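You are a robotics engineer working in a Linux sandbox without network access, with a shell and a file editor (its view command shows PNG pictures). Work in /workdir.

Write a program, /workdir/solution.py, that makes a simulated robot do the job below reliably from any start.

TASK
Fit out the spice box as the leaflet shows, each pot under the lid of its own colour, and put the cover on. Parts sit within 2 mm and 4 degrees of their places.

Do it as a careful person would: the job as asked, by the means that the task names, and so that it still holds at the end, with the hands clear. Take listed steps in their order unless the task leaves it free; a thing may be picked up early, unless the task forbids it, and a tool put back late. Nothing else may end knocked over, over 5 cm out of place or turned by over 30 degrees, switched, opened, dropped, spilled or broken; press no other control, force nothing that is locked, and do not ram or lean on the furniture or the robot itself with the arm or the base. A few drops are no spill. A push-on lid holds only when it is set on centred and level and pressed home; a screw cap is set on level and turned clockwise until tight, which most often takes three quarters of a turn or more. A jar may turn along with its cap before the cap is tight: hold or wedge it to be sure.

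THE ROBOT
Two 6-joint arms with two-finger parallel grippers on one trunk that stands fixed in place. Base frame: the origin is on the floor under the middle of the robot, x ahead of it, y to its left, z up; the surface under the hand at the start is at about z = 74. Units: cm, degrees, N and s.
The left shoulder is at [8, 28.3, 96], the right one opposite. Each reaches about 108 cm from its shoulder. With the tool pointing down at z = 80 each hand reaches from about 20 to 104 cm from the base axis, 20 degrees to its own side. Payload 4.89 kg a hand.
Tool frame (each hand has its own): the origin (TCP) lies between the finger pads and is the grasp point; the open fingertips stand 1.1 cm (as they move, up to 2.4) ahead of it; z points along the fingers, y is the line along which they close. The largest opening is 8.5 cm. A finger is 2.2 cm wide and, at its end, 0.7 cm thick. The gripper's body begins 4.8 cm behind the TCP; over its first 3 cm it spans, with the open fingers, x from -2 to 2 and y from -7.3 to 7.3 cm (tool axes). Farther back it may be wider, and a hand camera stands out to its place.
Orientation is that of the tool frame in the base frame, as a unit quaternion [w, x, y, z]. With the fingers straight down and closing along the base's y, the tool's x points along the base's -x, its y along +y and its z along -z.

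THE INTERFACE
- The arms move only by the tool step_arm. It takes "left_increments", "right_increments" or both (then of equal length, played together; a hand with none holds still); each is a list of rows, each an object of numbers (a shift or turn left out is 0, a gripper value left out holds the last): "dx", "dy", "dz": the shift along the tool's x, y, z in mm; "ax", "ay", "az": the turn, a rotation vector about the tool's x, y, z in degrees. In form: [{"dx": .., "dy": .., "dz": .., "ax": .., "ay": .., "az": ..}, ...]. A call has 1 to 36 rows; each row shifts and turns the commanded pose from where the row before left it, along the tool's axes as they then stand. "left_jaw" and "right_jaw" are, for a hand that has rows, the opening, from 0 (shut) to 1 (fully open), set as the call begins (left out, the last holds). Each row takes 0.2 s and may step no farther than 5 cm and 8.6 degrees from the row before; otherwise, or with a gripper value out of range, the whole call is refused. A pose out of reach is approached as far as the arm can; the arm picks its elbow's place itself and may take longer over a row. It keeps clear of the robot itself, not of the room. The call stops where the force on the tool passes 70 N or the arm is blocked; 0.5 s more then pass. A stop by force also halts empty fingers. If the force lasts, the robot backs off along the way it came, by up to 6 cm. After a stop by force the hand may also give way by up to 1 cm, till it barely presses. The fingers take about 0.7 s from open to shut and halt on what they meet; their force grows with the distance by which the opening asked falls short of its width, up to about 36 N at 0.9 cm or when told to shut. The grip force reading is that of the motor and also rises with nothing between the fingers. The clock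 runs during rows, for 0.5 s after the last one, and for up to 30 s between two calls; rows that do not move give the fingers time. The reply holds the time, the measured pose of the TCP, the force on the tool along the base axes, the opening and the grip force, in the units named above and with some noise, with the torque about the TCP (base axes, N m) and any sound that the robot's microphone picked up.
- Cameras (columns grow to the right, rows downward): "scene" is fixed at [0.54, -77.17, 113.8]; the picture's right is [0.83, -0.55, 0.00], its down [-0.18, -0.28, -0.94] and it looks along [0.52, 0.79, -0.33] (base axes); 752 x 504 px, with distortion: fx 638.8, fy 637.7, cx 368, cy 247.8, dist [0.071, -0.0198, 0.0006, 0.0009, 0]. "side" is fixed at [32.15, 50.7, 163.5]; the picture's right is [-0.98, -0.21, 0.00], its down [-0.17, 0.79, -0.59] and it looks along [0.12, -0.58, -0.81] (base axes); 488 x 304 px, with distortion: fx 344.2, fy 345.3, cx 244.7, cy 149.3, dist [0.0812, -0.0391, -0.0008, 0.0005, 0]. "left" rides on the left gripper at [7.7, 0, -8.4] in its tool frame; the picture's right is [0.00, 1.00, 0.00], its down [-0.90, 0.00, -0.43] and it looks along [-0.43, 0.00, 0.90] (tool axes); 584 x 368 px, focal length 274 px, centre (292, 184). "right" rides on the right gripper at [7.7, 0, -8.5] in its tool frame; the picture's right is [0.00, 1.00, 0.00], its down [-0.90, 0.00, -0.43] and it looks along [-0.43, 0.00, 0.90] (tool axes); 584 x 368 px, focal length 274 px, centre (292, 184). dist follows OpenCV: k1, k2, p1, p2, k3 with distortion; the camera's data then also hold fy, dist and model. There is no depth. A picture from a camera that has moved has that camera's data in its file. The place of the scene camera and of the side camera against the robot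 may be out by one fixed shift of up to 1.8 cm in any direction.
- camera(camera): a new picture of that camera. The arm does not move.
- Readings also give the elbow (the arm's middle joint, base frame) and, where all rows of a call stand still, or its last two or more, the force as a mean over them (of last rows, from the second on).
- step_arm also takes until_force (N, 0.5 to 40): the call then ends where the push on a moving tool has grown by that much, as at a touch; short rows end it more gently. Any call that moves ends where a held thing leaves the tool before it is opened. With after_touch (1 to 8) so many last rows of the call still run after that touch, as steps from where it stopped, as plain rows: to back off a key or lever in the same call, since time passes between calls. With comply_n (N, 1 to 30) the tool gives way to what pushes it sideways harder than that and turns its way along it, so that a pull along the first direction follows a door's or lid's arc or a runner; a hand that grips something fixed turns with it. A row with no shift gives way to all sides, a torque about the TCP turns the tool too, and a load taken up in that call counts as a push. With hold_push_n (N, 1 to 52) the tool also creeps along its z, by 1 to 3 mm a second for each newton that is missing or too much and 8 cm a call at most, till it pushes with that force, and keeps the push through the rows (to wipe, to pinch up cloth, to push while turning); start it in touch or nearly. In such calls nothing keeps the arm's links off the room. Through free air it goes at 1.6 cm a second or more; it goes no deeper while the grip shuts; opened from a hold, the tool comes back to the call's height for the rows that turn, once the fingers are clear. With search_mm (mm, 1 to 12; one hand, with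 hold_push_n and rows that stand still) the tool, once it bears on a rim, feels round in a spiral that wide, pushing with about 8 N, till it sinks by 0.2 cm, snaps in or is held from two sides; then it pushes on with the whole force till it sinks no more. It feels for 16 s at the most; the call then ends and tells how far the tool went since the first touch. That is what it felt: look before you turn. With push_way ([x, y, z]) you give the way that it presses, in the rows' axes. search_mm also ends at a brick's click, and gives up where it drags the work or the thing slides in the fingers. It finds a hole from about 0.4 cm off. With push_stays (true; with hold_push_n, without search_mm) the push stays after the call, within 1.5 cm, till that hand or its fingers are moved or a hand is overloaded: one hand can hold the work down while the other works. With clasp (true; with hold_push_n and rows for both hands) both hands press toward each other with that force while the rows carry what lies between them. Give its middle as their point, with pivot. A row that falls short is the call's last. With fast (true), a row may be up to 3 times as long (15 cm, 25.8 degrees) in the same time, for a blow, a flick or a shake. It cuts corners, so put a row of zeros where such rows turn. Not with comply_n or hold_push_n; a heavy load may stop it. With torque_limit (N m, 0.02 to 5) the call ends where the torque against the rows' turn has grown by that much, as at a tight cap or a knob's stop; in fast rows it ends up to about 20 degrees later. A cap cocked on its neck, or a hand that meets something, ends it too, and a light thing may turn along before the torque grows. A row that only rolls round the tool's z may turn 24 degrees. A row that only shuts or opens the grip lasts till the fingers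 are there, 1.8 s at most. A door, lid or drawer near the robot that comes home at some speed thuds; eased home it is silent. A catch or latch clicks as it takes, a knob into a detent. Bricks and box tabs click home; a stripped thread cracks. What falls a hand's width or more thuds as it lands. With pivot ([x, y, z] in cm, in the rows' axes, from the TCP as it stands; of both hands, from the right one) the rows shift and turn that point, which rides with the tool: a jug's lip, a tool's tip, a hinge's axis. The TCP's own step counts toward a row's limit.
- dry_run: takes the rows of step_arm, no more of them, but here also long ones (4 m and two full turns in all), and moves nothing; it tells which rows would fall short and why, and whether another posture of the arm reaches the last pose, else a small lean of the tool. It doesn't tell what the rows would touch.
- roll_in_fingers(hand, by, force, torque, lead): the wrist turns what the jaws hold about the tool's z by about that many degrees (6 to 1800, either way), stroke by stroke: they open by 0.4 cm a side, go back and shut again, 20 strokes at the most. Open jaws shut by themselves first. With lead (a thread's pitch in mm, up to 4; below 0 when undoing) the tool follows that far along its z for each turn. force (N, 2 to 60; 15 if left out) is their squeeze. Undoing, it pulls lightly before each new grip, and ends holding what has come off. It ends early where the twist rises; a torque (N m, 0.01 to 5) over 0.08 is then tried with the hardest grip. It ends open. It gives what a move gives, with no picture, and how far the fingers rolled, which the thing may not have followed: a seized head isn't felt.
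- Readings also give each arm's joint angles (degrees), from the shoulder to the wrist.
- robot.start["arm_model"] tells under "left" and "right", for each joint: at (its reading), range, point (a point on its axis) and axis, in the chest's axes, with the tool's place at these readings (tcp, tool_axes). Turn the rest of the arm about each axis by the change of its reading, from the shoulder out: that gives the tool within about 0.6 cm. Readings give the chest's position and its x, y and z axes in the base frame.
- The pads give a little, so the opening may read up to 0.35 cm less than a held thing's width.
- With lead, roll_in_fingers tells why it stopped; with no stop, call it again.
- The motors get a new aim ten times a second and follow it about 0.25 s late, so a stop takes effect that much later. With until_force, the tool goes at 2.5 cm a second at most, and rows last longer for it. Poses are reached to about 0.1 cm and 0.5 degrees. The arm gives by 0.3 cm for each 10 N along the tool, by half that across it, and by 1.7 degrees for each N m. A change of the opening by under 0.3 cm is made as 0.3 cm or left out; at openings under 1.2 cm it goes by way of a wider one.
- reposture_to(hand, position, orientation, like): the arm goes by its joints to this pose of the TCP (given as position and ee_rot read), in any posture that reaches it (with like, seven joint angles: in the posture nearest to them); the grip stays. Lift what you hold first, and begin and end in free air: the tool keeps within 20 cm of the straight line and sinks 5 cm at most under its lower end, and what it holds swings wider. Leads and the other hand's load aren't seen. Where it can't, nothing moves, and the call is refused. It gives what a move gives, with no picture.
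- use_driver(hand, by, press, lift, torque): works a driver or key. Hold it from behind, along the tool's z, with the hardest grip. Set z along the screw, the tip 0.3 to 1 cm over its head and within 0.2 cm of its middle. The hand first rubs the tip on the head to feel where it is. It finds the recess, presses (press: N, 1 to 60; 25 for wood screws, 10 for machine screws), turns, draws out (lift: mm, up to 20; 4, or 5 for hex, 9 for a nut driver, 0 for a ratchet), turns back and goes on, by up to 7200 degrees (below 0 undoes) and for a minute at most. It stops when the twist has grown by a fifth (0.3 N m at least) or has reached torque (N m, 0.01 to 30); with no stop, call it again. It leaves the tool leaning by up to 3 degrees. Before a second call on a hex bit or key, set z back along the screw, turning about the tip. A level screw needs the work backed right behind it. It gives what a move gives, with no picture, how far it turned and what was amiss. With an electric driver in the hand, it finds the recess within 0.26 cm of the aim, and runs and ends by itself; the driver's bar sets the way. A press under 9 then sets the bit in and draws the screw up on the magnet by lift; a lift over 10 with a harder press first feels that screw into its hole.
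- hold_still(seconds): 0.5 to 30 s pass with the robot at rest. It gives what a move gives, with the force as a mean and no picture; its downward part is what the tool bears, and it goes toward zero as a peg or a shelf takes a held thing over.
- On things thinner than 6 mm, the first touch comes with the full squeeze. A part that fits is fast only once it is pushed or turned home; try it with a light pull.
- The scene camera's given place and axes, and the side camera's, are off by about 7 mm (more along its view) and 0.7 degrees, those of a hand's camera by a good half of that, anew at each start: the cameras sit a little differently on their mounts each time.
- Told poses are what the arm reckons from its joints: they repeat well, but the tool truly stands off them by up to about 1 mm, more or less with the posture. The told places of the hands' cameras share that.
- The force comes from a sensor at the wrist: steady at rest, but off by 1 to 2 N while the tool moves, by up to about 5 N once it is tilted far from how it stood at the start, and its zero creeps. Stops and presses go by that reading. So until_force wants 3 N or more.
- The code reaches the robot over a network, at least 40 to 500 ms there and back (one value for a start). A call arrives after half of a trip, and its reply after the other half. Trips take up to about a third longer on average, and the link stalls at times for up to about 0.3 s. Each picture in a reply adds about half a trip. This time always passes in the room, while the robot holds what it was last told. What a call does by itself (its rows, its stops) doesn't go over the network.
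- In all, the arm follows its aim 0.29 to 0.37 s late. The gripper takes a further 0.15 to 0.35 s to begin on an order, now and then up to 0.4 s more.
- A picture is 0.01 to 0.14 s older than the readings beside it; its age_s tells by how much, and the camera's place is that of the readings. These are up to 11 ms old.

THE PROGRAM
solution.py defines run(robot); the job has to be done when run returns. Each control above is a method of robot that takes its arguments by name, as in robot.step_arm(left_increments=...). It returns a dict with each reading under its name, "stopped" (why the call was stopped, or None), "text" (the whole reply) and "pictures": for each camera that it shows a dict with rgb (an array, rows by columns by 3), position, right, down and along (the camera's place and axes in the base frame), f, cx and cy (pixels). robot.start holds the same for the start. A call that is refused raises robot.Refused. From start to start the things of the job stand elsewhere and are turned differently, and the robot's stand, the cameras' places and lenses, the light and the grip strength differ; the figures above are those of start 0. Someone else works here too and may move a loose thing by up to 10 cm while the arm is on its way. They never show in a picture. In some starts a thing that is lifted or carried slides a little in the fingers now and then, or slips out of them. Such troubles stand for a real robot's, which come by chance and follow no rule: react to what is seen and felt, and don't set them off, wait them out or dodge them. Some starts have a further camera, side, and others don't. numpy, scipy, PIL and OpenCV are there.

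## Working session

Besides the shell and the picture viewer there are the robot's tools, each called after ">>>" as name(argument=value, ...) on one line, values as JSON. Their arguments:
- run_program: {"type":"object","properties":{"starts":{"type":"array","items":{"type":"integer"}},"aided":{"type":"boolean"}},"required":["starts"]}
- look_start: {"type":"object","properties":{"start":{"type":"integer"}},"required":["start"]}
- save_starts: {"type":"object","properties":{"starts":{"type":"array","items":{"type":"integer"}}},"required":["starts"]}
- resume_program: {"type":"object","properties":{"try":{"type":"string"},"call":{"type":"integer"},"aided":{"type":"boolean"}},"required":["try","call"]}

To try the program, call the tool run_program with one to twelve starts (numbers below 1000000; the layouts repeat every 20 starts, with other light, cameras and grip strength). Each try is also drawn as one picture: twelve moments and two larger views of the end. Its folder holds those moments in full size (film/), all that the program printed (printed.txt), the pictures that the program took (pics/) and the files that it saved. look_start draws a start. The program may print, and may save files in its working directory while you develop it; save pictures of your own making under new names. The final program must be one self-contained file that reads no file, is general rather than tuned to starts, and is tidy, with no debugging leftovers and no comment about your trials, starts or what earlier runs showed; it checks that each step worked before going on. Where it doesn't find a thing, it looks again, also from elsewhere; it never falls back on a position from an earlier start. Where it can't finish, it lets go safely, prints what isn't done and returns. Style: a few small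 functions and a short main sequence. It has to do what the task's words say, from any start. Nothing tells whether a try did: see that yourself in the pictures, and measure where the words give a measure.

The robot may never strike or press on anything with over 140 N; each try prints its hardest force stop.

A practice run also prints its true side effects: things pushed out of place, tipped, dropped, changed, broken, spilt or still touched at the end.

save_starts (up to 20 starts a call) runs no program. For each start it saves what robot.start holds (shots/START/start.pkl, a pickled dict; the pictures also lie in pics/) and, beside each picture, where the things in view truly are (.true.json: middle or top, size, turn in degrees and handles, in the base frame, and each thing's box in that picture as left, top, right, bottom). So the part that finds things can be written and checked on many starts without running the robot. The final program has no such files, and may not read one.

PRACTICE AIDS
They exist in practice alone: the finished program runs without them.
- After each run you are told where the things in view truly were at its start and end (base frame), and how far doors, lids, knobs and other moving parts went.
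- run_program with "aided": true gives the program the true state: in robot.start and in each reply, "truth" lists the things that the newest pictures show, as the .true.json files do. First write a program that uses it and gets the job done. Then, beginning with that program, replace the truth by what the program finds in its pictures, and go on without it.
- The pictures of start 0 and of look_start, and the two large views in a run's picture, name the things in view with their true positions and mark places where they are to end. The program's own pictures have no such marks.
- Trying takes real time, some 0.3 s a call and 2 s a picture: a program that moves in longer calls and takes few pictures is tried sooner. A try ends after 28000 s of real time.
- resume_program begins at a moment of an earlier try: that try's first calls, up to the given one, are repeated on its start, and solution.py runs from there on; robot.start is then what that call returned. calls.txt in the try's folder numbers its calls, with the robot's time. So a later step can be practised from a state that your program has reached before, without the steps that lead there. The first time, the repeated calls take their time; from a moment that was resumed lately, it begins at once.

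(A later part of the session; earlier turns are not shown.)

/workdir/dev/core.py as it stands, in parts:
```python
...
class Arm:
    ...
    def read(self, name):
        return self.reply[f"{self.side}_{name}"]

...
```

```bash
cd /workdir/dev; ls; cat build.sh; wc -l main.py; sed -n 1,330p main.py
```

```text
CAL.pkl
CANDS.pkl
COL.pkl
FOUND.pkl
P.pkl
P2.pkl
ROWS.pkl
bstat.py
build.sh
cands.py
cev.py
cev2.py
core.py
dbg.py
drops.txt
dstat.py
exp.txt
exp2.py
exp2.txt
exp3.py
exp_slip.txt
explore1.py
ext.py
geo.py
h1.py
h2.py
h3.py
head.py
hunts
insp.py
lib.py
lidev.py
lidev2.py
lidset.py
m1.py
m2.py
m3.py
main.py
main_v1.py
main_v2.py
main_v3.py
main_v4.py
main_v5.py
mont.py
off.py
prologue.txt
show.sh
slips.py
srch.py
t1.py
t10.py
t2.py
t3.py
t4.py
t5.py
t6.py
t7.py
t8.py
t9.py
tlist.py
tlist2.py
tpot.py
tpot2.py
tsearch.py
u1.py
u2.py
u3.py
v1.py
#!/bin/bash
cd /workdir/dev
if [ "$1" = final ]; then grep -v '#D$' main.py > ../solution.py; else cat main.py dbg.py > ../solution.py; fi
cp ../solution.py lib.py; [ "$1" = final ] || true
grep -v '#D$' main.py > lib.py; python3 -c "import lib" && wc -l lib.py
839 main.py
"""Fits out the spice box: well plate, four pots, their lids, the cover.

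Parts are found by fitting their outlines to the pictures of the hand cameras. Poses are 4 x 4 transforms in the
base frame, in cm and degrees; a part's origin is the middle of its foot.
"""
import functools
from collections import Counter
from contextlib import suppress
from dataclasses import dataclass
from itertools import cycle

import cv2
import numpy as np
from numpy.linalg import inv, norm
from scipy.optimize import linear_sum_assignment
from scipy.spatial.transform import Rotation

DOWN = np.diag([-1.0, 1.0, -1.0, 1.0])  # tool orientation with the fingers straight down
LENS, GAZE = np.array([7.7, 0.0, -8.45]), np.array([-0.43, 0.0, 0.903])  # hand camera, in the tool frame
UP = np.array([0.0, 0.0, 1.0])
ANY, LIGHTER, DARKER, ONTO_BRASS, OFF_BRASS = 0, 1, -1, 2, -2  # kinds of contrast across an edge
SURE = 0.6  # support that needs no second look
BOARD_TOP = 74.9
CARRY_HEIGHT = BOARD_TOP + 8  # of a carried part's foot
TRAVEL_HEIGHT = BOARD_TOP + 12  # of an empty hand
FINGER_ROOM = 1.8  # how much wider than a part the fingers open to take it
PITCH_RANGE = -35, 65  # how far the hand can lean close to the board, camera down and camera up
WELLS = {"red": (3.1, 3.1), "green": (3.1, -3.1), "blue": (-3.1, -3.1), "white": (-3.1, 3.1)}
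TINTS = {"red": (0.46, -0.21), "green": (-0.18, -0.32), "blue": (-0.05, 0.21), "white": (0.04, -0.09)}  # log r/g, log b/g
STEPS = [("plate", None)] + [(kind, colour) for kind in ("pot", "lid") for colour in WELLS] + [("cover", None)]


class Mishap(Exception):
    """A step did not go as it should."""


# ---------------------------------------------------------------- geometry and part models

def frame(x=0.0, y=0.0, z=0.0, ax=0.0, ay=0.0, az=0.0):
    """Rigid transform from a shift and a rotation vector."""
    T = np.eye(4)
    T[:3, :3] = cv2.Rodrigues(np.radians([ax, ay, az]))[0]
    T[:3, 3] = x, y, z
    return T


def unframe(T):
    return np.r_[T[:3, 3], Rotation.from_matrix(T[:3, :3]).as_rotvec(degrees=True)]


def transform(T, points):
    return points @ np.swapaxes(T[..., :3, :3], -1, -2) + T[..., None, :3, 3]


def heading(T):
    return np.degrees(np.arctan2(-T[0, 1], T[1, 1]))


def apart(A, B):
    return norm(A[:2, 3] - B[:2, 3])


def raised(T, height):
    return frame(z=max(0.0, height - T[2, 3])) @ T


def edge_points(points, outward, along, contrast, shown):
    """Rows of: point, outward direction, direction of the edge, up, contrast, range of sight angles that show it.

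    Sight angles count from up towards outward. The contrast tells what the picture does on the way outward.
    """
    columns = points, outward, along, np.cross(outward, along), np.tile([contrast, *shown], (len(points), 1))
    return np.hstack(columns).astype(np.float32)


def spokes(n):
    angle = np.arange(n) * 2 * np.pi / n
    return np.c_[np.cos(angle), np.sin(angle), np.zeros(n)]


def ring(radius, z, contrast=ANY, shown=(-85, 85), at=(0, 0), n=40):
    return edge_points(spokes(n) * radius + [*at, z], spokes(n), np.cross(UP, spokes(n)), contrast, shown)


def flanks(radius, heights):
    """The two sides of a cylinder: lines all round it, each shown only to a sight that grazes it."""
    return np.vstack([edge_points(spokes(24) * radius + z * UP, spokes(24), np.tile(way * UP, (24, 1)), ANY, (-7.5, 7.5))
                      for z in heights for way in (-1, 1)])


def octagon(half, z, contrast=ANY, shown=(-85, 85)):
    """Square with cut corners."""
    corner = half + 1.2
    side = corner * 2 ** 0.5 - half
    points, outward = [], []
    for k in range(8):
        reach, length, n = (corner, (half - side) / 2 ** 0.5, 4) if k % 2 else (half, side, 12)
        R = frame(az=45 * k)[:3, :3]
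        points += [R @ (reach, 0.9 * s * length, z) for s in np.linspace(-1, 1, 2 * n + 1)[1::2]]
        outward += [R[:, 0]] * n
    return edge_points(points, outward, np.cross(UP, outward), contrast, shown)


@dataclass
class Kind:
    edges: np.ndarray  # the first ones are its main rim
    bodies: tuple  # radius and height of the cylinders that it fills
    grip: float = 0  # width where it is held
    tip: float = 0  # height of the fingertips there
    seat: float = 0  # height over the base's foot when fitted
    depth: float = 0  # way from the mouth of its place down to the seat
    paint: np.ndarray = None  # coloured points; only the round parts have them
    tipped: tuple = ()  # the other ways in which they can lie: tilt, and height of the middle
    tilts: range = range(0, 41, 10)  # those that it can have on other parts

    def __post_init__(self):
        self.radius, self.middle = self.bodies[0][0], self.bodies[0][1] / 2


SHOULDER = octagon(6.63, 2.38, DARKER, (-29, 85))
EMPTY_BASE = np.vstack([SHOULDER, octagon(5.61, 0.45, DARKER, (-85, -8.5)), octagon(6.0, 1.7, DARKER, (-85, -17))])
PLATE = np.vstack([octagon(5.94, 0.3, DARKER)] + [ring(2.24, 0.3, LIGHTER, at=well, n=32) for well in WELLS.values()])
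POT = np.vstack([ring(2.22, 4.2, DARKER, (-55, 55)), ring(1.98, 4.2, LIGHTER, (-80, 80)), ring(2.17, 4.2, ANY, (90, 166)),
                 ring(2.2, 3.8, OFF_BRASS, (40, 140)), ring(2.2, 2.05, ONTO_BRASS, (14, 160)), ring(2.14, 0.04, ANY, (14, 210)),
                 flanks(2.2, (0.6, 1.5, 2.5, 3.4))])
LID = np.vstack([ring(2.2, 0.87, DARKER), ring(2.03, 0.97, ONTO_BRASS, (-70, 85)), ring(0.68, 2.08, ANY, (-85, 6), n=20),
                 ring(2.2, 0.6, ANY, (110, 200)), ring(1.92, 0, ANY, (110, 260))])
COVER = np.vstack([octagon(6.61, 3.2, ANY, (-45, 85)), octagon(4.82, 4.6), ring(4.6, 4.6, LIGHTER, n=56)])
KINDS = {
    "base": Kind(SHOULDER, ((7.5, 3.0),)),
    "plate": Kind(PLATE, ((6.8, 0.3), (0.8, 3.3)), 1.4, 1.3, 1.7, 1.3),
    "pot": Kind(POT, ((2.2, 4.2),), 4.3, 2.8, 0.45, 1.55,
                np.vstack([ring(2.2, z, ANY, (17, 163)) for z in (2.3, 2.65, 3.0, 3.35)]), ((27, 2.0), (90, 2.2), (180, 2.1)),
                range(0, 181, 20)),
    "lid": Kind(LID, ((2.2, 1.0), (0.7, 2.2)), 1.4, 1.25, 4.03, 0.6,
                np.vstack([ring(r, 1.0, ANY, (angle, 85)) for r, angle in ((1.1, -17), (1.4, -29), (1.7, -39))]), ((21, 0.5), (142, 1.5))),
    "cover": Kind(COVER, ((7.5, 4.6), (1.1, 7.0)), 2.2, 5.0, 2.33, 0.6),
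}


@dataclass(eq=False)
class Part:
    name: str
    pose: np.ndarray
    support: float = 0
    tint: np.ndarray = None
    crossed: bool = False  # out of reach for the hand on its own side

    @property
    def kind(self):
        return KINDS[self.name]

    @property
    def middle(self):
        return self.pose @ frame(z=self.kind.middle)

    @property
    def upright(self):
        return self.pose[2, 2] > 0.55

    def touches(self, spots, radius):
        return norm(spots[:, :2] - self.middle[:2, 3], axis=1) < self.kind.radius + radius

    def overlaps(self, other):
        return apart(self.middle, other.middle) < 0.85 * (self.kind.radius + other.kind.radius)

    def coincides(self, other):
        return self.name == other.name and norm((self.middle - other.middle)[:3, 3]) < 0.8 * self.kind.radius


def best(parts):
    return max(parts, key=lambda part: part.support)


def tip_reach(width):
    """How far the fingertips stand ahead of the TCP at this opening."""
    return 2.4 - 5.715 + np.sqrt(5.715 ** 2 - (width / 2 - 0.62) ** 2)


def finger_corners(width, side):
    return np.array([(x, side * (width / 2 + y), tip_reach(width) + z) for x in (-1.3, 1.3)
                     for y, z in ((-0.3, 0.3), (1.0, 0.3), (-0.3, -5), (3.0, -5))])


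# ---------------------------------------------------------------- seeing

class View:
    """A hand camera's picture, with its pose and a mask of what the fingers leave free."""

    def __init__(self, picture, mount, tool, width):
        self.image = cv2.GaussianBlur(picture["rgb"].astype(np.float32), (0, 0), 0.6)
        self.focal, self.centre = float(picture["f"]), np.float32([picture["cx"], picture["cy"]]) - 0.5
        self.told = frame(*picture["position"])
        self.told[:3, :3] = Rotation.from_matrix(np.c_[picture["right"], picture["down"], picture["along"]]).as_matrix()
        self.pose = self.told @ mount
        self.free = np.pad(np.ones(np.subtract(self.image.shape[:2], 4), np.uint8), 2)
        for side in (-1, 1):
            self.hide(transform(tool, finger_corners(width, side)))

    def hide(self, points):
        cv2.fillConvexPoly(self.free, cv2.convexHull(self.project(points).astype(np.int32)), 0)

    def pixels(self, local):
        return local[..., :2] / np.maximum(local[..., 2:], 0.1) * self.focal + self.centre

    def project(self, points, pose=None):
        return self.pixels(transform(inv(self.pose if pose is None else pose), points))

    def grain(self):
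        """Direction of the edge near each pixel, as a doubled angle whose length tells how clear it is."""
        gx, gy = (cv2.Sobel(self.image, -1, *order, scale=1 / 8) for order in ((1, 0), (0, 1)))
        tensor = np.dstack([(gx * gx - gy * gy).mean(2), (2 * gx * gy).mean(2), (gx * gx + gy * gy).mean(2)])
        tensor = cv2.GaussianBlur(tensor, (0, 0), 1.5)
        return tensor[..., :2] / (tensor[..., 2:] + 9)

    def clutter(self, points):
        """How many edges there are around the points."""
        return sample(cv2.blur(norm(self.grain, axis=2) * self.free, (25, 25)), self.project(points))


def sample(image, pixels):
    values = cv2.remap(image, pixels.astype(np.float32).reshape(-1, *pixels.shape[-2:]), None, cv2.INTER_LINEAR)
    return values.reshape(pixels.shape[:-1] + image.shape[2:])


def shown(edges, eye):
    """Which edge points face an eye, or each of a stack of eyes, given in the part's frame."""
    out, up = (eye @ way.T - (edges[:, :3] * way).sum(1) for way in (edges[:, 3:6], edges[:, 9:12]))
    return (np.degrees(np.arctan2(out, up)) - edges[:, 13]) % 360 < edges[:, 14] - edges[:, 13]


def outline(view, edges, T):
    """Pixels, outward normals and visibility of edge points, for one pose or a stack of poses."""
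    local = (inv(view.pose) @ T).astype(np.float32)
    pixels = view.pixels(transform(local, edges[:, :3]))
    along = view.pixels(transform(local, edges[:, :3] + 0.02 * edges[:, 6:9])) - pixels
    normal = along[..., ::-1] * np.float32([-1, 1]) / (np.hypot(along[..., :1], along[..., 1:]) + 1e-9)
    return pixels, normal, shown(edges, inv(local)[..., :3, 3]) & (sample(view.free, pixels) > 0)


def match(view, edges, T, reach):
    """For each edge point, the clearest edge of the picture within reach pixels along its normal."""
    pixels, normal, seen = outline(view, edges, T)
    steps = np.arange(-reach - 1.0, reach + 1.01, 0.25)
    profile = sample(view.image, pixels[:, None] + steps[:, None] * normal[:, None])
    change, steps, contrast = profile[:, 4:] - profile[:, :-4], steps[2:-2], edges[:, 12:13]
    lighter, yellower = np.maximum(np.sign(contrast) * [change.mean(2), change @ (1, 1, -2)], 0)
    strength = np.where(contrast == ANY, np.sqrt((change ** 2).mean(2)), np.hypot(lighter, yellower * (abs(contrast) == ONTO_BRASS)))
    at = (strength * np.exp(-0.5 * (steps / reach) ** 2)).argmax(1)
    peak = strength[np.arange(len(at)), at]
    weight = np.clip(strength - 0.6 * peak[:, None], 0, None) * (abs(steps - steps[at, None]) < 1.3)
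    offset = (weight * steps).sum(1) / (weight.sum(1) + 1e-9)
    return pixels + offset[:, None] * normal, normal, seen & (peak > 4) & (abs(offset) < reach), seen, offset


def refine(views, edges, T, slack, reaches=(5, 3, 2, 1.5), about=None):
    """Fit a pose to the views. Gives it with its support: the share of the visible edge points that lie on an edge.

    slack tells how far it may shift and turn along the axes of `about`; six more slacks also fit the camera's mount.
    """
    slack, cameras, about = np.array(slack, float), [view.pose for view in views], T if about is None else about
    x, rest = np.zeros(len(slack)), inv(about) @ T

    def pose(x):
        return about @ frame(*x[:6]) @ rest

    def errors(x):
        points, mount = transform(pose(x), edges[:, :3]), frame(*x[6:])
        return np.concatenate([((view.project(points, camera @ mount) - edge) * normal).sum(1)[found]
                               for view, camera, (edge, normal, found, _, _) in zip(views, cameras, matches)])

    for reach in reaches:
        matches = [match(view, edges, pose(x), reach) for view in views]
        e, step = errors(x), np.zeros(len(x))
        J = np.array([errors(x + d) - e for d in np.eye(len(x)) * 1e-3]).T * 1e3
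        for _ in range(8):
            w = 1 / (1 + ((e + J @ step) / max(0.4, reach / 5)) ** 2)
            step = -np.linalg.solve((J.T * w) @ J + np.diag(slack ** -2), (J.T * w) @ e + x / slack ** 2)
        x += step
        for view, camera in zip(views, cameras):
            view.pose = camera @ frame(*x[6:])
    _, _, found, seen, offset = map(np.concatenate, zip(*(match(view, edges, pose(x), 2.5) for view in views)))
    return pose(x), (found & (abs(offset) < 1)).sum() / max(seen.sum(), 0.3 * shown(edges, UP * 20).sum())


def likeness(views, edges, poses):
    """A quick score for each of many poses: how well the edges in the pictures run along the outline."""
    total, count = np.zeros((2, len(poses)))
    for view in views:
        within = np.flatnonzero((abs(view.project(poses[:, :3, 3]) / view.centre - 1) < 1.2).all(1))
        for start in range(0, len(within), 1000):
            some = within[start:start + 1000]
            pixels, normal, seen = outline(view, edges, poses[some])
            (c, s), (x, y) = np.moveaxis(sample(view.grain, pixels), -1, 0), np.moveaxis(normal, -1, 0)
            total[some] += ((c * (x * x - y * y) + s * 2 * x * y) * seen).sum(1)
            count[some] += seen.sum(1)
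    return total / (count + 0.5 * shown(edges, 20 * UP).sum())


def locate(views, edges, T, spread, about=None, slack=None):
    """Refine T; but where one of the likeliest poses within spread of it fits clearly better, take that."""
    about, slack = T if about is None else about, spread if slack is None else slack
    shifts = np.random.default_rng(0).normal(size=(2000, 6)) * spread
    near = about @ np.array([frame(*shift) for shift in shifts]) @ inv(about) @ T
    likeliest = near[np.argsort(-likeness(views, edges[::1 + len(edges) // 100], near))[:4]]
    plain = refine(views, edges, T, slack, about=about)
    other = max((refine(views, edges, start, spread, about=about) for start in likeliest), key=lambda fit: fit[1])
    return other if 0.8 * other[1] > plain[1] else plain


def grid(centre, reach, step, level=0.0):
    """Spots at a level over the board, within reach (x, y) of centre."""
    xs, ys = (np.arange(c - r, c + r, step) for c, r in zip(centre, reach))
    return np.array([(x, y, BOARD_TOP - 0.2 + level) for x in xs for y in ys])


def lies(name, tilt=0, height=None):
    """Poses of a part's middle over a spot, at one tilt: leaning every way, and turned every way that shows."""
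    kind = KINDS[name]
    turns = [0] if kind.tipped else range(-40, 50, 10)
    ways = np.linspace(0, 360, 1 + int(24 * np.sin(np.radians(tilt))), endpoint=False)
    return np.array([frame(z=height or kind.middle, az=way) @ frame(ay=tilt) @ frame(az=turn - way) for way in ways for turn in turns])


def measure(views, part, spread):
    """The part as it shows in the views, near its pose; one that has tipped over may also lie the other way round."""
    kind, fits = part.kind, []
    for guess in [part.pose] if part.upright else [part.pose, part.middle @ frame(z=kind.middle, ay=180)]:
        T, support = locate(views, kind.edges, guess, spread, guess @ frame(z=kind.edges[0, 2]))
```

```bash
cd /workdir/dev; sed -n 330,620p main.py
```

```text
        T, support = locate(views, kind.edges, guess, spread, guess @ frame(z=kind.edges[0, 2]))
        fit = Part(part.name, T, support, tint(views, kind, T))
        if T[2, 2] < -0.6:  # an underside has few edges and is easily matched by chance
            fit.support *= 0.7
        if part.name == "lid" and fit.tint[1] < -0.58:  # bare brass: the mouth of a pot
            fit.support = 0
        fits.append(fit)
    return best(fits)


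def search(views, name, spots, lies, most):
    """The likeliest parts of one kind that have any of these lies on any of the spots."""
    kind, found = KINDS[name], []
    lean = 16 if kind.tipped else 0.3 if name == "base" else 3
    middles, poses = (spots[:, None] + lies[:, :3, 3]).reshape(-1, 3), np.tile(lies @ frame(z=-kind.middle), (len(spots), 1, 1))
    poses[:, :3, 3] += np.repeat(spots, len(lies), 0)
    scores = likeness(views, kind.edges[::1 + len(kind.edges) // 70], poses)
    for _ in range(most):
        i = scores.argmax()
        scores[norm(middles - middles[i], axis=1) < 1.6] = -1
        part = measure(views, Part(name, poses[i]), (0.4, 0.4, 0.5, lean, lean, 3))
        part.support *= abs(part.pose[:3, 2] @ poses[i, :3, 2]) > 0.78 and abs(part.middle[2, 3] - middles[i, 2]) < 1.5
        found.append(part)
    return found


def search_tipped(views, name, spots, most):
    """The likeliest parts that lean or have tipped over, on those of the spots that are not bare."""
    spots = spots[np.argsort(-np.max([view.clutter(spots + UP) for view in views], 0))[:1500]]
    return [part for tilt, height in KINDS[name].tipped for part in search(views, name, spots, lies(name, tilt, height), most)]


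def tint(views, kind, T):
    """Colour of a pot's band or a lid's top, from the darker spots, which have no glare."""
    if kind.paint is None:
        return np.zeros(2)
    spots = np.vstack([sample(view.image, pixels)[seen] for view in views for pixels, _, seen in [outline(view, kind.paint, T)]])
    if len(spots) < 10:
        return np.zeros(2)
    r, g, b = np.median(spots[spots.sum(1) <= np.quantile(spots.sum(1), 0.35)], 0) + 4
    return np.log([r / g, b / g])


# ---------------------------------------------------------------- moving

class Arm:
    def __init__(self, robot, side):
        self.robot, self.side, self.sign, self.reply = robot, side, 1 if side == "left" else -1, robot.start
        self.aim = self.pose  # the commanded pose
        self.mount = np.eye(4)  # the camera's true pose against its told one
        self.base = None  # the box's base as this hand measures it
        self.part = self.hold = self.grip = None  # what it carries, that part's pose in the tool frame, the opening on it

    @property
    def holds(self):
        return self.part is not None and self.width > self.grip - 0.3

    @property
    def width(self):
        return self.reply[f"{self.side}_width"]

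    @property
    def pose(self):
        T = frame(*self.reply[f"{self.side}_position"])
        T[:3, :3] = Rotation.from_quat(np.roll(self.reply[f"{self.side}_ee_rot"], -1)).as_matrix()
        return T

    def rows(self, goals, stride, swing=8):
        rows, at = [], self.aim
        for goal in goals:
            shift, turn = goal[:3, 3] - at[:3, 3], unframe(inv(at) @ goal)[3:]
            n = int(np.ceil(max(norm(shift) / stride, norm(turn) / swing) - 1e-6))
            for i in range(n):
                local = (at @ frame(0, 0, 0, *turn * i / n))[:3, :3].T @ shift
                rows.append(dict(zip(("dx", "dy", "dz", "ax", "ay", "az"), map(float, np.r_[local * 10, turn] / n))))
            at = goal
        return rows

    def reaches(self, *goals):
        reply = self.robot.dry_run(**{f"{self.side}_increments": self.rows(goals, 10, 20)})
        return f"{self.side} hand would fall short" not in reply

    def near(self, goal):
        miss = unframe(inv(goal) @ self.pose)
        return norm(miss[:3]) < 0.35 and norm(miss[3:]) < 1

    def move(self, *goals, stride=4.0, still=1, opening=None, **options):
        """Go through the goals along straight lines; tells whether the last one was reached."""
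        rows, goal = self.rows(goals, stride) + [{}] * still, goals[-1] if goals else self.aim
        if opening is not None:
            options[f"{self.side}_jaw"] = float(np.clip(opening / 8.5, 0, 1))
        for start in range(0, len(rows), 36):
            self.reply = self.robot.step_arm(**{f"{self.side}_increments": rows[start:start + 36]}, **options)
            if self.reply["stopped"] or "out of reach" in self.reply["text"]:
                if 'until_force' not in options: note('SHORT', self.side, fmt(goal), fmt(self.pose), self.reply['text'].splitlines()[-2:])  #D
                self.aim = self.pose
                return False
        if not self.near(goal):
            note('LAG', fmt(inv(goal) @ self.pose))  #D
            self.reply = self.robot.hold_still(seconds=1)
        self.aim = goal if self.near(goal) else self.pose
        return True

    def go(self, *goals, **options):
        if not self.move(*goals, **options):
            raise Mishap(f"the {self.side} hand was held up: {self.reply['stopped'] or 'out of reach'}")

    def over(self, goal):
        """Way to a goal that passes above all parts and does not wind the wrist the wrong way round."""
        start = raised(self.aim, TRAVEL_HEIGHT)
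        end = raised(goal, start[2, 3] if self.holds else TRAVEL_HEIGHT)
        unwound = [frame(*(start + end)[:3, 3] / 2) @ DOWN] if abs(heading(start) - heading(end)) > 160 else []
        return start, *unwound, end, goal

    def park(self):
        rest = frame(45, 52 * self.sign, 105) @ DOWN
        if not self.near(rest) and not self.move(raised(self.aim, 95), rest):
            self.reply = self.robot.reposture_to(hand=self.side, position=rest[:3, 3].tolist(), orientation=[0, 0, 1, 0],
                                                 like=self.robot.start[f"{self.side}_joint angles"])
            self.aim = self.pose

    def look(self, viewpoint=None):
        if viewpoint is not None:
            self.move(*self.over(viewpoint), opening=8.5)
        return View(self.robot.camera(camera=self.side)["pictures"][self.side], self.mount, self.pose, self.width)

    def look_at(self, T, distance, yaw, pitch=0, farthest=np.inf):
        viewpoint = pointing(yaw, pitch)
        viewpoint[:3, 3] = T[:3, 3] + 2 * UP - viewpoint[:3, :3] @ (LENS + distance * GAZE)
        viewpoint[0, 3] = min(viewpoint[0, 3], farthest)
        return self.look(viewpoint)

    def carry(self, *poses, **options):
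        self.go(*(T @ inv(self.hold) for T in poses), **options)

    def centre_on(self, T):
        """Take out the arm's own small miss, so that the carried part stands right over T."""
        for _ in range(4):
            miss = (T - self.pose @ self.hold)[:2, 3]
            if norm(miss) < 0.055:
                break
            self.go(frame(*0.6 * miss) @ self.aim, still=0)
        note('  centred', _, miss.round(2))  #D

    def let_go(self):
        self.move(opening=self.width + 0.9, still=5)
        self.part = self.hold = None
        self.move(raised(frame(z=3) @ self.aim, TRAVEL_HEIGHT), stride=2)


def pointing(yaw, pitch):
    """Tool orientation, turned from straight down. A positive pitch raises the camera's side."""
    return frame(az=yaw) @ frame(ay=pitch) @ DOWN


def hand_points(width):
    """Points on the outside of fingers, gripper body, wrist and camera, in the tool frame."""
    tip = tip_reach(width)
    fingers = [(x, side * (width / 2 + y), tip - z) for x in (-1.1, 0, 1.1) for side in (-1, 1) for y, z in ((0.8, 0), (1.5, 3))]
    slabs = (2, 7.3, -4.8), (4, 7.3, -9), (5.5, 5.5, -14), (6, 6, -18), (6, 6, -22), (6, 6, -30)
    body = [(i * x, j * y, z) for x, y, z in slabs for i in (-1, 0, 1) for j in (-1, 0, 1)]
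    return np.array(fingers + body + [(10, y, -7) for y in (-4, 0, 4)])


def gaps(points, parts):
    """Least distance of the points from each of the bodies of the parts."""
    return [np.maximum(norm(local[:, :2], axis=1) - radius, abs(local[:, 2] - height / 2) - height / 2).min()
            for part in parts for local in [transform(inv(part.pose), points)] for radius, height in part.kind.bodies]


def upright_grasps(part):
    """Tool poses that hold a standing part by its knob or its wall, each with how awkward it is."""
    for yaw in range(-90, 91, 15):
        for pitch in range(-30, 31, 10):
            tips = frame(z=part.kind.tip + 1.1 * abs(np.sin(np.radians(pitch)))) @ pointing(yaw - heading(part.pose), pitch)
            yield 0.001 * abs(yaw) + 0.03 * abs(pitch), part.pose @ tips @ frame(z=-tip_reach(part.kind.grip))


def tipped_grasps(part):
    """Tool poses across a part that has tipped over; awkward ones are those that can't stand it up in one go."""
    x, y, z = part.pose[:3, 2]
    for way in (1, -1):
        yaw, tilt = np.degrees([np.arctan2(way * y, way * x), way * np.arccos(z)])
        for pitch in range(PITCH_RANGE[0], PITCH_RANGE[1], 10):
            left_over = abs(pitch - tilt - np.clip(pitch - tilt, *PITCH_RANGE))
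            for level in (0.6, 1, 1.4):
                spot = transform(part.pose, level * part.kind.middle * UP)[0]
                tool = frame(*spot) @ pointing(yaw, pitch) @ frame(z=0.8 - tip_reach(2 * part.kind.radius))
                yield 0.03 * left_over + 0.01 * abs(pitch) + 0.003 * abs(yaw) + 0.4 * abs(level - 1), tool


# ---------------------------------------------------------------- the job

class Job:
    def __init__(self, robot):
        self.right, self.left = self.arms = Arm(robot, "right"), Arm(robot, "left")
        self.arm = self.right  # the one at work; the other is parked
        self.board = None  # middle of the felt board
        self.base, self.loose, self.fitted = None, [], {}
        self.swings, self.swing, self.views = cycle((0, 20, -20)), 0, {}  # the viewpoints swing round from survey to survey
        self.last = None  # the part last handled, where it left the fingers
        self.tried = []  # tool poses of the grasps so far

    def use(self, arm):
        (self.left if arm is self.right else self.right).park()
        self.arm = arm
        return arm

    def arm_for(self, T, crossed=False):
        return self.left if (T[1, 3] > self.board[1]) != crossed else self.right

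    def calibrate(self, arm):
        """Find the empty base, and from several views of it how the camera sits on the hand."""
        for x, y in ((55, 8), (45, -5), (65, 15), (55, 8)):
            arm.mount = np.eye(4)
            overview = self.use(arm).look(frame(x, y * arm.sign, 113, ay=10) @ DOWN)
            rough = best(search([overview], "base", grid((63, 0), (28, 24), 0.6), lies("base"), 6))
            note('overview', fmt(rough.pose), rough.support)  #D
            if rough.support < 0.6:
                continue
            views = [arm.look_at(rough.pose, 28, 0, 10)]
            base = best(search(views, "base", grid(rough.pose[:2, 3], (5, 5), 0.6), lies("base"), 4)).pose
            views[0].pose = frame(z=BOARD_TOP - base[2, 3]) @ views[0].pose
            base = frame(*base[:2, 3], BOARD_TOP, az=heading(base))
            for distance, yaw, pitch in ((19, 0, 10), (20, 0, -15), (22, 40, -5), (22, 80, -5), (22, -80, -5)):
                arm.mount = inv(views[0].told) @ views[0].pose
                views.append(arm.look_at(base, distance, yaw * arm.sign, pitch))
                base, support = refine(views, EMPTY_BASE, base, (1, 1, 0.3, 0.3, 0.3, 5) + (0.5,) * 6, (8, 6, 4, 3, 2, 1.5))
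            note('calibrated', fmt(base), support, fmt(inv(views[0].told) @ views[0].pose))  #D
            if support > 0.72:
                arm.mount, arm.base, self.base = inv(views[0].told) @ views[0].pose, base, Part("base", base)
                self.board = base[:2, 3] - (2, 0)
                return
        raise Mishap("the box's base was not found")

    def survey(self):
        """Look over the board, each time from other places, and list the loose parts."""
        self.swing = next(self.swings)
        stands = (-11, 10, 0), (6, 10, 0), (6, 32, 0), (-11, 32, 0), (-6, 22, 65), (-6, 22, -65)
        self.views = {arm: [self.use(arm).look(frame(*self.board + (x, y * arm.sign), 96.5) @ pointing(yaw + self.swing, 0))
                            for x, y, yaw in stands] for arm in self.arms}
        base = best(self.find(search, "base", grid(self.base.pose[:2, 3], (13, 13), 0.6), lies("base"), 3))
        if base.support > 0.55 and apart(base.pose, self.base.pose) > 0.4:
            self.base = base
        self.list_parts()
        for part in self.loose: note(' found', part.name, fmt(part.pose), part.support, part.tint, '' if part.upright else 'TIPPED')  #D

    def find(self, method, name, spots, *more):
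        """Search the spots on each half of the board in the views of the hand on that side."""
        halves = [(views, spots[(spots[:, 1] - self.board[1]) * arm.sign > -4]) for arm, views in self.views.items()]
        return [part for views, half in halves if len(half) for part in method(views, name, half, *more)]

    def list_parts(self):
        """First the parts that plainly stand there, then those that lean or lie, then one that fell on others."""
        self.loose = []
        found = [part for name, step, most in (("plate", 0.6, 3), ("cover", 0.6, 3), ("pot", 0.4, 9), ("lid", 0.4, 14)) if self.to_do(name)
                 for part in self.find(search, name, grid(self.board, (22, 52), step), lies(name), most)]
        self.admit([part for part in found if part.support > SURE], Part.overlaps)
        spots = grid(self.board, (20, 52), 0.5)
        for part in (self.base, *self.loose):
            spots = spots[~part.touches(spots, 1)]
        self.admit(found + [part for name in ("pot", "lid") if self.missing(name) for part in self.find(search_tipped, name, spots, 3)],
                   Part.overlaps)
        if self.last and self.missing(self.last.name):
            self.admit(self.hunt(self.last), Part.coincides)

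    def hunt(self, lost):
        """The likeliest finds on or against other parts, at any tilt, around where a part was lost."""
        step = 0.5 if lost.kind.tipped else 0.75
        spots = np.vstack([grid(lost.middle[:2, 3], (11, 11), step, level) for level in np.arange(0, 6.5, 1.3 * step)])
        spots = spots[np.any([part.touches(spots, lost.kind.radius) for part in self.known], 0)]
        for part in self.known:
            spots = spots[(norm(spots - part.pose[:3, 3], axis=1) > 2) | (part.name != lost.name)]
        views = self.views[self.arm_for(lost.pose)]
        return [part for tilt in lost.kind.tilts if len(spots) for part in search(views, lost.name, spots, lies(lost.name, tilt), 5)]

    def admit(self, found, clash):
        """Add the best finds that clash with no known part, as many as are missing; doubtful ones get a close look first."""
        def has_room(part):
            return not any(clash(part, other) for other in self.known)

        for part in sorted(found, key=lambda part: -part.support):
            if part.support > 0.35 and self.missing(part.name) and has_room(part):
                if part.support > SURE or self.inspect(part) and has_room(part):
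                    self.loose.append(part)

    @property
    def known(self):
        return self.base, *self.loose, *self.fitted.values()

    @property
```

```bash
cd /workdir/dev; sed -n 620,900p main.py; cat dbg.py; cat drops.txt
```

```text
    @property
    def steps_left(self):
        return [step for step in STEPS if step not in self.fitted]

    def missing(self, name):
        return len(self.to_do(name)) - sum(part.name == name for part in self.loose)

    def to_do(self, name):
        return [colour for other, colour in self.steps_left if other == name]

    def choose(self, name, colour):
        """The loose part of this kind and colour. Colours are told by comparing, so the set must be whole and upright."""
        if self.missing(name):
            raise Mishap(f"a {name} is not to be seen")
        parts, colours = [part for part in self.loose if part.name == name], self.to_do(name)
        cost = [[norm(part.tint - TINTS.get(c, 0)) ** 2 for part in parts] for c in colours]
        return next((part for part in parts if not part.upright), parts[linear_sum_assignment(cost)[1][colours.index(colour)]])

    def close_views(self, T):
        return [self.arm.look_at(T, 19, yaw + self.swing, farthest=self.board[0] + 16) for yaw in (-60, 60)]

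    def inspect(self, part):
        """Measure a part from two sides, close by, with the hand that is to take it. Tells whether it is there."""
        in_box = part.overlaps(self.base)
        if part.crossed or not in_box:
            self.use(self.arm_for(part.pose, part.crossed))
        views = self.close_views(part.pose if part.upright else frame(z=-2) @ part.middle)
        seen = measure(views, part, (0.3, 0.3, 0.3, 6, 6, 3))
        if part.kind.tipped and seen.support < 0.65 and not in_box:
            spots = grid(part.middle[:2, 3], (2, 2), 0.25)
            seen = best([seen, *search(views, part.name, spots, lies(part.name), 1), *search_tipped(views, part.name, spots, 1)])
        note(' inspect', fmt(seen.pose), seen.support, 'moved', fmt(inv(part.pose) @ seen.pose), part.name, seen.tint)  #D
        part.pose = seen.pose
        if not in_box:
            part.tint = seen.tint
        return seen.support > (0.42 if in_box else 0.52)

    def sits(self, part, colour):
        """Whether the part lies in its place, and down on its seat all round."""
        seat = self.base.pose @ frame(*WELLS.get(colour, (0, 0)), part.kind.seat)
        rim = part.kind.edges[:40 if colour else 64, :3]
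        moved = transform(inv(seat) @ part.pose, rim)
        rise = moved[:, 2] - rim[:, 2]
        if apart(seat, part.pose) < 3: note(' sits', moved[:, :2].mean(0), rise.min(), rise.max())  #D
        return norm(moved[:, :2].mean(0)) < 0.25 and -0.35 < rise.max() < 0.6 * part.kind.depth

    def others(self, part):
        return [other for other in self.known if other is not part]

    def best_way(self, arm, part, width, choices, approach):
        """Of (cost, tool pose) choices, the way to the reachable one that keeps best clear of all else, if any."""
        def total(choice):
            points = transform(choice[1], hand_points(width + FINGER_ROOM))
            leaflet = (self.board[0] + 17.7 - points[:, 0]) * 0.89 + (points[:, 2] - 74) * 0.45
            room = np.array([points[:, 2].min() - 74, leaflet.min(), *gaps(points, self.others(part))])
            repeats = sum(norm(choice[1] - tool) < 0.8 for tool in self.tried)
            return choice[0] + (np.clip(1.2 - room, 0, None) ** 2).sum() + 0.3 * repeats

        for _, tool in sorted(choices, key=total)[:100]:
            way = *arm.over(approach(tool)), tool
            if arm.reaches(*way):
                note(' way', total((_, tool)), _, fmt(tool @ DOWN))  #D
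                return way
            note(' unreachable', total((_, tool)), fmt(tool @ DOWN))  #D
        return None

    def pick(self, arm, part):
        """Take the part up. Tells whether this hand could reach it."""
        width, grasps = (part.kind.grip, upright_grasps) if part.upright else (2 * part.kind.radius - 0.2, tipped_grasps)
        way = self.best_way(arm, part, width, grasps(part), lambda tool: tool @ frame(z=-5))
        if way is None:
            return False
        self.tried.append(way[-1])
        arm.go(*way[:-1], opening=width + FINGER_ROOM)
        T, support = refine([arm.look()], part.kind.edges, part.pose, (0.2, 0.2, 0.03, 0.5, 0.5, 2))
        note(' pre', fmt(inv(part.pose) @ T), support)  #D
        if support < (0.3 if part.upright else 0.15) or apart(T, part.pose) > 0.4:
            raise Mishap(f"the {part.name} has been moved")
        part.pose = T
        arm.go(way[-1], stride=0.5, until_force=8)
        arm.move(opening=width - 0.5, still=6)
        note(' grip', arm.width, arm.reply[arm.side + '_gripper_force'], arm.reply[arm.side + '_wrist_force'])  #D
        if abs(arm.width - width) > 0.35:
            raise Mishap(f"the fingers missed the {part.name}")
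        self.last, arm.part, arm.hold, arm.grip = part, part, inv(arm.pose) @ part.pose, arm.width
        arm.carry(raised(frame(z=3) @ part.pose, CARRY_HEIGHT + part.kind.radius * norm(part.pose[2, :2])), stride=1.5)
        return True

    def check_hold(self, arm):
        """Measure how the carried part sits in the fingers. Gives the view, with that part masked."""
        view, kind = arm.look(), arm.part.kind
        pads = arm.pose @ frame(z=tip_reach(kind.grip) - 0.6)
        T, support = locate([view], kind.edges, arm.pose @ arm.hold, (0.04, 0.06, 0.3, 1, 8, 4), pads, (0.02, 0.1, 0.1, 0.5, 2, 3))
        note(' hold', fmt(inv(pads) @ T @ inv(arm.pose @ arm.hold) @ pads), support, arm.width)  #D
        if support < 0.3 or not arm.holds:
            raise Mishap(f"the {arm.part.name} has slipped")
        arm.hold = inv(arm.pose) @ T
        view.hide(transform(T, np.vstack([kind.edges[:, :3] * (1.03, 1.03, level) for level in (0, 1)])))
        return view

    def place_of(self, arm, colour):
        """Pose of the carried part in its seat, turned so that the fingers have room there."""
        x, y = WELLS.get(colour, (0, 0))
        turn = -heading(inv(arm.hold))
        turn = turn + 45 * np.sign(x * y) * (arm.part.name == "pot") if colour else 90 * round(turn / 90)
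        return arm.base @ frame(x, y, arm.part.kind.seat, az=turn)

    def insert(self, arm, colour):
        """Lower the carried part gently into its place; where it catches, measure anew and try a little aside."""
        kind = arm.part.kind
        if apart(arm.base, self.base.pose) > 0.5:
            arm.base = self.base.pose
        for aside in ((0, 0), (0, 0), (0.15, 0), (-0.15, 0), (0, 0.15), (0, -0.15), (0.3, 0), (-0.3, 0)):
            stand = raised(self.place_of(arm, colour), CARRY_HEIGHT) @ inv(arm.hold)
            stand[:2, 3] = arm.base[:2, 3] + frame(az=heading(stand))[:2, 0] * 2.8  # the camera sees the base's near edge
            arm.go(raised(arm.aim, stand[2, 3]), stand, stride=3)
            base, support = locate([self.check_hold(arm)], SHOULDER, arm.base, (0.3, 0.3, 0.01, 0.01, 0.01, 2))
            note(' base', fmt(inv(arm.base) @ base), support)  #D
            if support < 0.55:
                raise Mishap("the base is not where it was")
            arm.base = self.base.pose = base
            seat = frame(*aside) @ self.place_of(arm, colour)
            arm.carry(raised(seat, CARRY_HEIGHT), frame(z=kind.depth + 1.5) @ seat, stride=2)
            if arm.move(frame(z=-1.2) @ arm.aim, stride=0.25, until_force=5):
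                arm.centre_on(seat)
                arm.move(frame(z=-kind.depth - 0.9) @ arm.aim, stride=0.1, until_force=5)
            note('  down', aside, fmt(inv(seat) @ arm.pose @ arm.hold), (arm.reply['stopped'] or '')[:70])  #D
            if -0.4 < (arm.pose @ arm.hold - seat)[2, 3] < 0.45 * kind.depth and arm.holds:
                arm.part.pose = seat
                return arm.let_go()
        raise Mishap(f"the {arm.part.name} does not go in")

    def set_down(self, arm):
        """Put the carried part on a free spot of the board, as upright as the hand can turn it."""
        part, (x, _, z) = arm.part, arm.hold[:3, 2]
        pitch, choices = np.clip(np.degrees(np.arctan2(x, -z)), *PITCH_RANGE), []
        for spot in grid(self.board + (0, 12 * arm.sign), np.subtract((13, 22), part.kind.radius), 2, 0.2):
            crowding = max(0, part.kind.radius + 4 - min(gaps(spot[None] + UP, self.others(part)))) ** 2
            for yaw in (-90, 90) if abs(pitch) > 25 else (0,):
                tool = pointing(yaw, pitch)
                points = transform(tool @ arm.hold, part.kind.edges[:, :3] * (1, 1, 1 if part.kind.tipped else 0))
                tool[:3, 3] = spot - (*points[:, :2].mean(0), points[:, 2].min())
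                choices.append((crowding + 0.02 * apart(tool, arm.pose), tool))
        way = self.best_way(arm, part, arm.width, choices, lambda tool: frame(z=2) @ tool)
        if way:
            arm.move(*way[:-1], stride=2)
        if arm.holds:
            arm.move(frame(z=BOARD_TOP - 1 - (arm.pose @ arm.hold)[2, 3]) @ arm.aim, stride=0.2, until_force=4)

    def free_hands(self):
        for arm in self.arms:
            if arm.holds:
                self.set_down(arm)
            if arm.part:
                arm.part.pose = arm.pose @ arm.hold
            if arm.width < 8:
                arm.let_go()
            arm.park()

    def check_lids(self):
        """Before the cover hides them, see that all lids still sit on their pots."""
        views = self.close_views(self.base.pose @ frame(z=3))
        for colour in WELLS:
            lid = measure(views, self.fitted["lid", colour], (0.3, 0.3, 0.3, 6, 6, 3))
            note(' lid check', colour, lid.support, lid.tint)  #D
            if lid.support < 0.42 or not self.sits(lid, colour):
                self.last = self.fitted.pop(("lid", colour))
        if self.to_do("lid"):
            raise Mishap("a lid has left its place")

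    def advance(self, name, colour):
        """Have one go at a step. It counts as done once its part is seen to sit in its place."""
        note('STEP', name, colour)  #D
        part = self.choose(name, colour)
        in_box = part.overlaps(self.base)
        if name == "cover" and not in_box:
            self.check_lids()
        if not self.inspect(part):
            raise Mishap(f"the {name} is not where it was")
        if self.sits(part, colour):
            self.loose.remove(part)
            self.fitted[name, colour] = part
        elif self.choose(name, colour) is part:
            if not self.pick(self.arm, part):
                part.crossed = not part.crossed
            elif not part.upright or name == "cover" and in_box:
                raise Mishap(f"the {name} has to be set down first")
            else:
                self.insert(self.arm, colour)

    def assemble(self):
        """Work through the steps. After a mishap, free the hands and look over the board again."""
        goes = Counter()
        while self.steps_left:
            step = self.steps_left[0]
            goes[step] += 1
            if goes[step] > 14:
                raise Mishap(f"the {step[0]} could not be fitted")
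            try:
                self.advance(*step)
            except Mishap as mishap:
                print(f"{mishap}; looking again")
                note('MISHAP', mishap)  #D
                self.free_hands()
                self.survey()


def run(robot):
    job = Job(robot)
    try:
        for arm in job.arms:
            job.calibrate(arm)
        job.survey()
        job.assemble()
        print("The spice box is fitted out and covered.")
    except (Mishap, robot.Refused) as reason:
        left = [f"{colour or ''} {name}".strip() for name, colour in job.steps_left]
        print(f"Stopped: {reason}. Not done: {', '.join(left)}.")
    with suppress(robot.Refused):
        job.free_hands()


import pickle as _pk, traceback as _tb, sys as _sys
LOG, NOTES, NOW = [], [], [0]
def fmt(T): return '[' + ' '.join(f'{x:.2f}' for x in unframe(T)) + ']'
def note(*a):
    NOTES.append(f'{NOW[0]:6.1f} p{len(LOG)-1:03d} ' + ' '.join(f'{x:.2f}' if isinstance(x, (float, np.floating)) else str(np.round(x, 2)) if isinstance(x, np.ndarray) else str(x) for x in a))
_vinit = View.__init__
def _vi(self, picture, mount, tool, width):
    _vinit(self, picture, mount, tool, width)
    LOG.append(dict(picture={k: picture[k] for k in ('rgb', 'f', 'cx', 'cy', 'position', 'right', 'down', 'along')}, mount=mount, tool=tool, width=width, t=NOW[0], tag='/'.join(_sys._getframe(i).f_code.co_name for i in (3, 4, 5))))
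View.__init__ = _vi
_look = Arm.look
def _lk(self, *a, **k):
    v = _look(self, *a, **k); LOG[-1].update(side=self.side, hold=self.hold, base=self.base, part=self.part and self.part.name); return v
Arm.look = _lk
_move = Arm.move
def _mv(self, *a, **k):
    r = _move(self, *a, **k); NOW[0] = self.reply['time_s']
    extra = [f'{k}: {v}' for k, v in self.reply.items() if ('sound' in k or 'hear' in k or 'micro' in k) and v]
    if extra: note('SOUND', extra)
    if self.reply['stopped'] and 'as much as was asked' not in self.reply['stopped']: note('STOPPED', self.reply['stopped'], self.width, fmt(self.pose))
    return r
Arm.move = _mv
_run = run
def run(robot):
    try: _run(robot)
    except BaseException: note(_tb.format_exc()); raise
    finally:
        _pk.dump(LOG, open('log.pkl', 'wb')); open('notes.txt', 'w').write('\n'.join(NOTES) + '\n')

# practice only: let go of parts over the box or over other parts, then recover; the truth is logged
ROBOT, TRUTH, DROPPED = [], {}, set()
_look2 = Arm.look
def _lk2(self, viewpoint=None):
    if viewpoint is not None: self.move(*self.over(viewpoint), opening=8.5)
    reply = self.robot.camera(camera=self.side)
    for t in reply.get('truth', ()): TRUTH[t['name']] = t
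    v = View(reply['pictures'][self.side], self.mount, self.pose, self.width)
    LOG[-1].update(side=self.side, hold=self.hold, base=self.base, part=self.part and self.part.name, truth=reply.get('truth'))
    return v
Arm.look = _lk2
_insert = Job.insert
CHANCE = dict(plate=0.7, pot=0.35, lid=0.35, cover=1)
def _ins(self, arm, colour):
    key = arm.part.name, colour
    rng = np.random.default_rng([int(abs(arm.robot.start['left_position'][0]) * 100), int(self.board[0] * 1000), STEPS.index(key)])
    if key not in DROPPED and rng.random() < CHANCE[key[0]]:
        DROPPED.add(key)
        T = raised(self.place_of(arm, colour), CARRY_HEIGHT)
        way = (T - arm.pose @ arm.hold)[:2, 3]; way /= norm(way)
        target = T[:2, 3] + rng.uniform(-1.5, 1.5, 2) - way * rng.uniform(0, 7 if colour else 11)
        T[:2, 3] = target - way * 4
        arm.carry(T, stride=3)
        arm.move(frame(*way * 10) @ arm.aim, stride=2, opening=arm.width + 1.5)
        note('DROP', key, target)
        arm.grip = 9
        raise Mishap('practice drop')
    return _insert(self, arm, colour)
Job.insert = _ins
_hunt = Job.hunt
def _hn(self, name):
    known = [(p.name, unframe(p.pose).round(2).tolist()) for p in self.known]
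    out = _hunt(self, name)
    ts = [{k: t.get(k) for k in ('name', 'centre', 'tilt')} for n, t in TRUTH.items() if n.endswith(name) and not any(p.name == name and norm((p.pose @ frame(z=t['size'][2] / 2))[:3, 3] - t['centre']) < 1 for p in self.known)]
    note('HUNT', name, dict(trail=self.trail[:3, 3].round(1).tolist(), truth=ts, known=known))
    shown_ = []
    for p in sorted(out, key=lambda p: -p.support):
        if len(shown_) < 3 and not any(norm((p.middle - q.middle)[:3, 3]) < 0.5 for q in shown_) and not any(p.coincides(q) for q in self.known):
            shown_.append(p); note(' cand', p.middle[:3, 3].round(1), round(np.degrees(np.arccos(p.pose[2, 2]))), p.support, p.tint)
    return out
Job.hunt = _hn
```

```bash
cd /workdir; ls; ls tries | tail -20; python3 - <<'E'
import json,glob
f=sorted(glob.glob('shots/0/pics/*.true.json'))[0]
print(open(f).read()[:1500])
E
```

```text
dev
pics
runs
shots
solution.py
start0
summ.py
{"time_s": 0.0, "things": [{"name": "well plate", "centre": [47.9, 28.1, 76.5], "size": [11.9, 11.9, 3.3], "yaw": 160.0, "tilt": 0, "foot_top_z": [74.9, 78.2], "box": [149, 0, 249, 29]}, {"name": "red spice pot", "centre": [32.2, -12.1, 77.0], "size": [4.4, 4.4, 4.2], "yaw": 114.0, "tilt": 0, "foot_top_z": [74.9, 79.1]}, {"name": "red pot lid", "centre": [58.3, 12.3, 76.0], "size": [4.4, 4.4, 2.2], "yaw": 66.0, "tilt": 0, "foot_top_z": [74.9, 77.1], "box": [36, 44, 82, 89]}, {"name": "green spice pot", "centre": [49.8, 15.8, 77.0], "size": [4.4, 4.4, 4.2], "yaw": 125.0, "tilt": 0, "foot_top_z": [74.9, 79.1]}, {"name": "green pot lid", "centre": [35.3, -37.8, 75.7], "size": [4.4, 4.4, 2.2], "yaw": -21.0, "tilt": 25, "foot_top_z": [73.5, 78.0]}, {"name": "blue spice pot", "centre": [35.4, 24.2, 77.0], "size": [4.4, 4.4, 4.2], "yaw": -95.0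, "tilt": 0, "foot_top_z": [74.9, 79.1]}, {"name": "blue pot lid", "centre": [34.1, 4.9, 76.0], "size": [4.4, 4.4, 2.2], "yaw": 162.0, "tilt": 0, "foot_top_z": [74.9, 77.1]}, {"name": "white spice pot", "centre": [43.7, -33.2, 77.0], "size": [4.4, 4.4, 4.2], "yaw": 135.0, "tilt": 0, "foot_top_z": [74.9, 79.1]}, {"name": "white pot lid", "centre": [37.6, 14.3, 76.0], "size": [4.4, 4.4, 2.2], "yaw": -46.0, "tilt": 0, "foot_top_z": [74.9, 77.1]}, {"name": "spice box cover", "centre": [57.2, -26.3, 78.4], "size": [13.2, 13.2, 7.0], "yaw": -63.0, "tilt": 0, "foot_top_z": [74.9, 81.9]}, {"name": "green trinket case", "centre": [57.0, 66.0, 74.8], "sils: cannot access 'tries': No such file or directory
```

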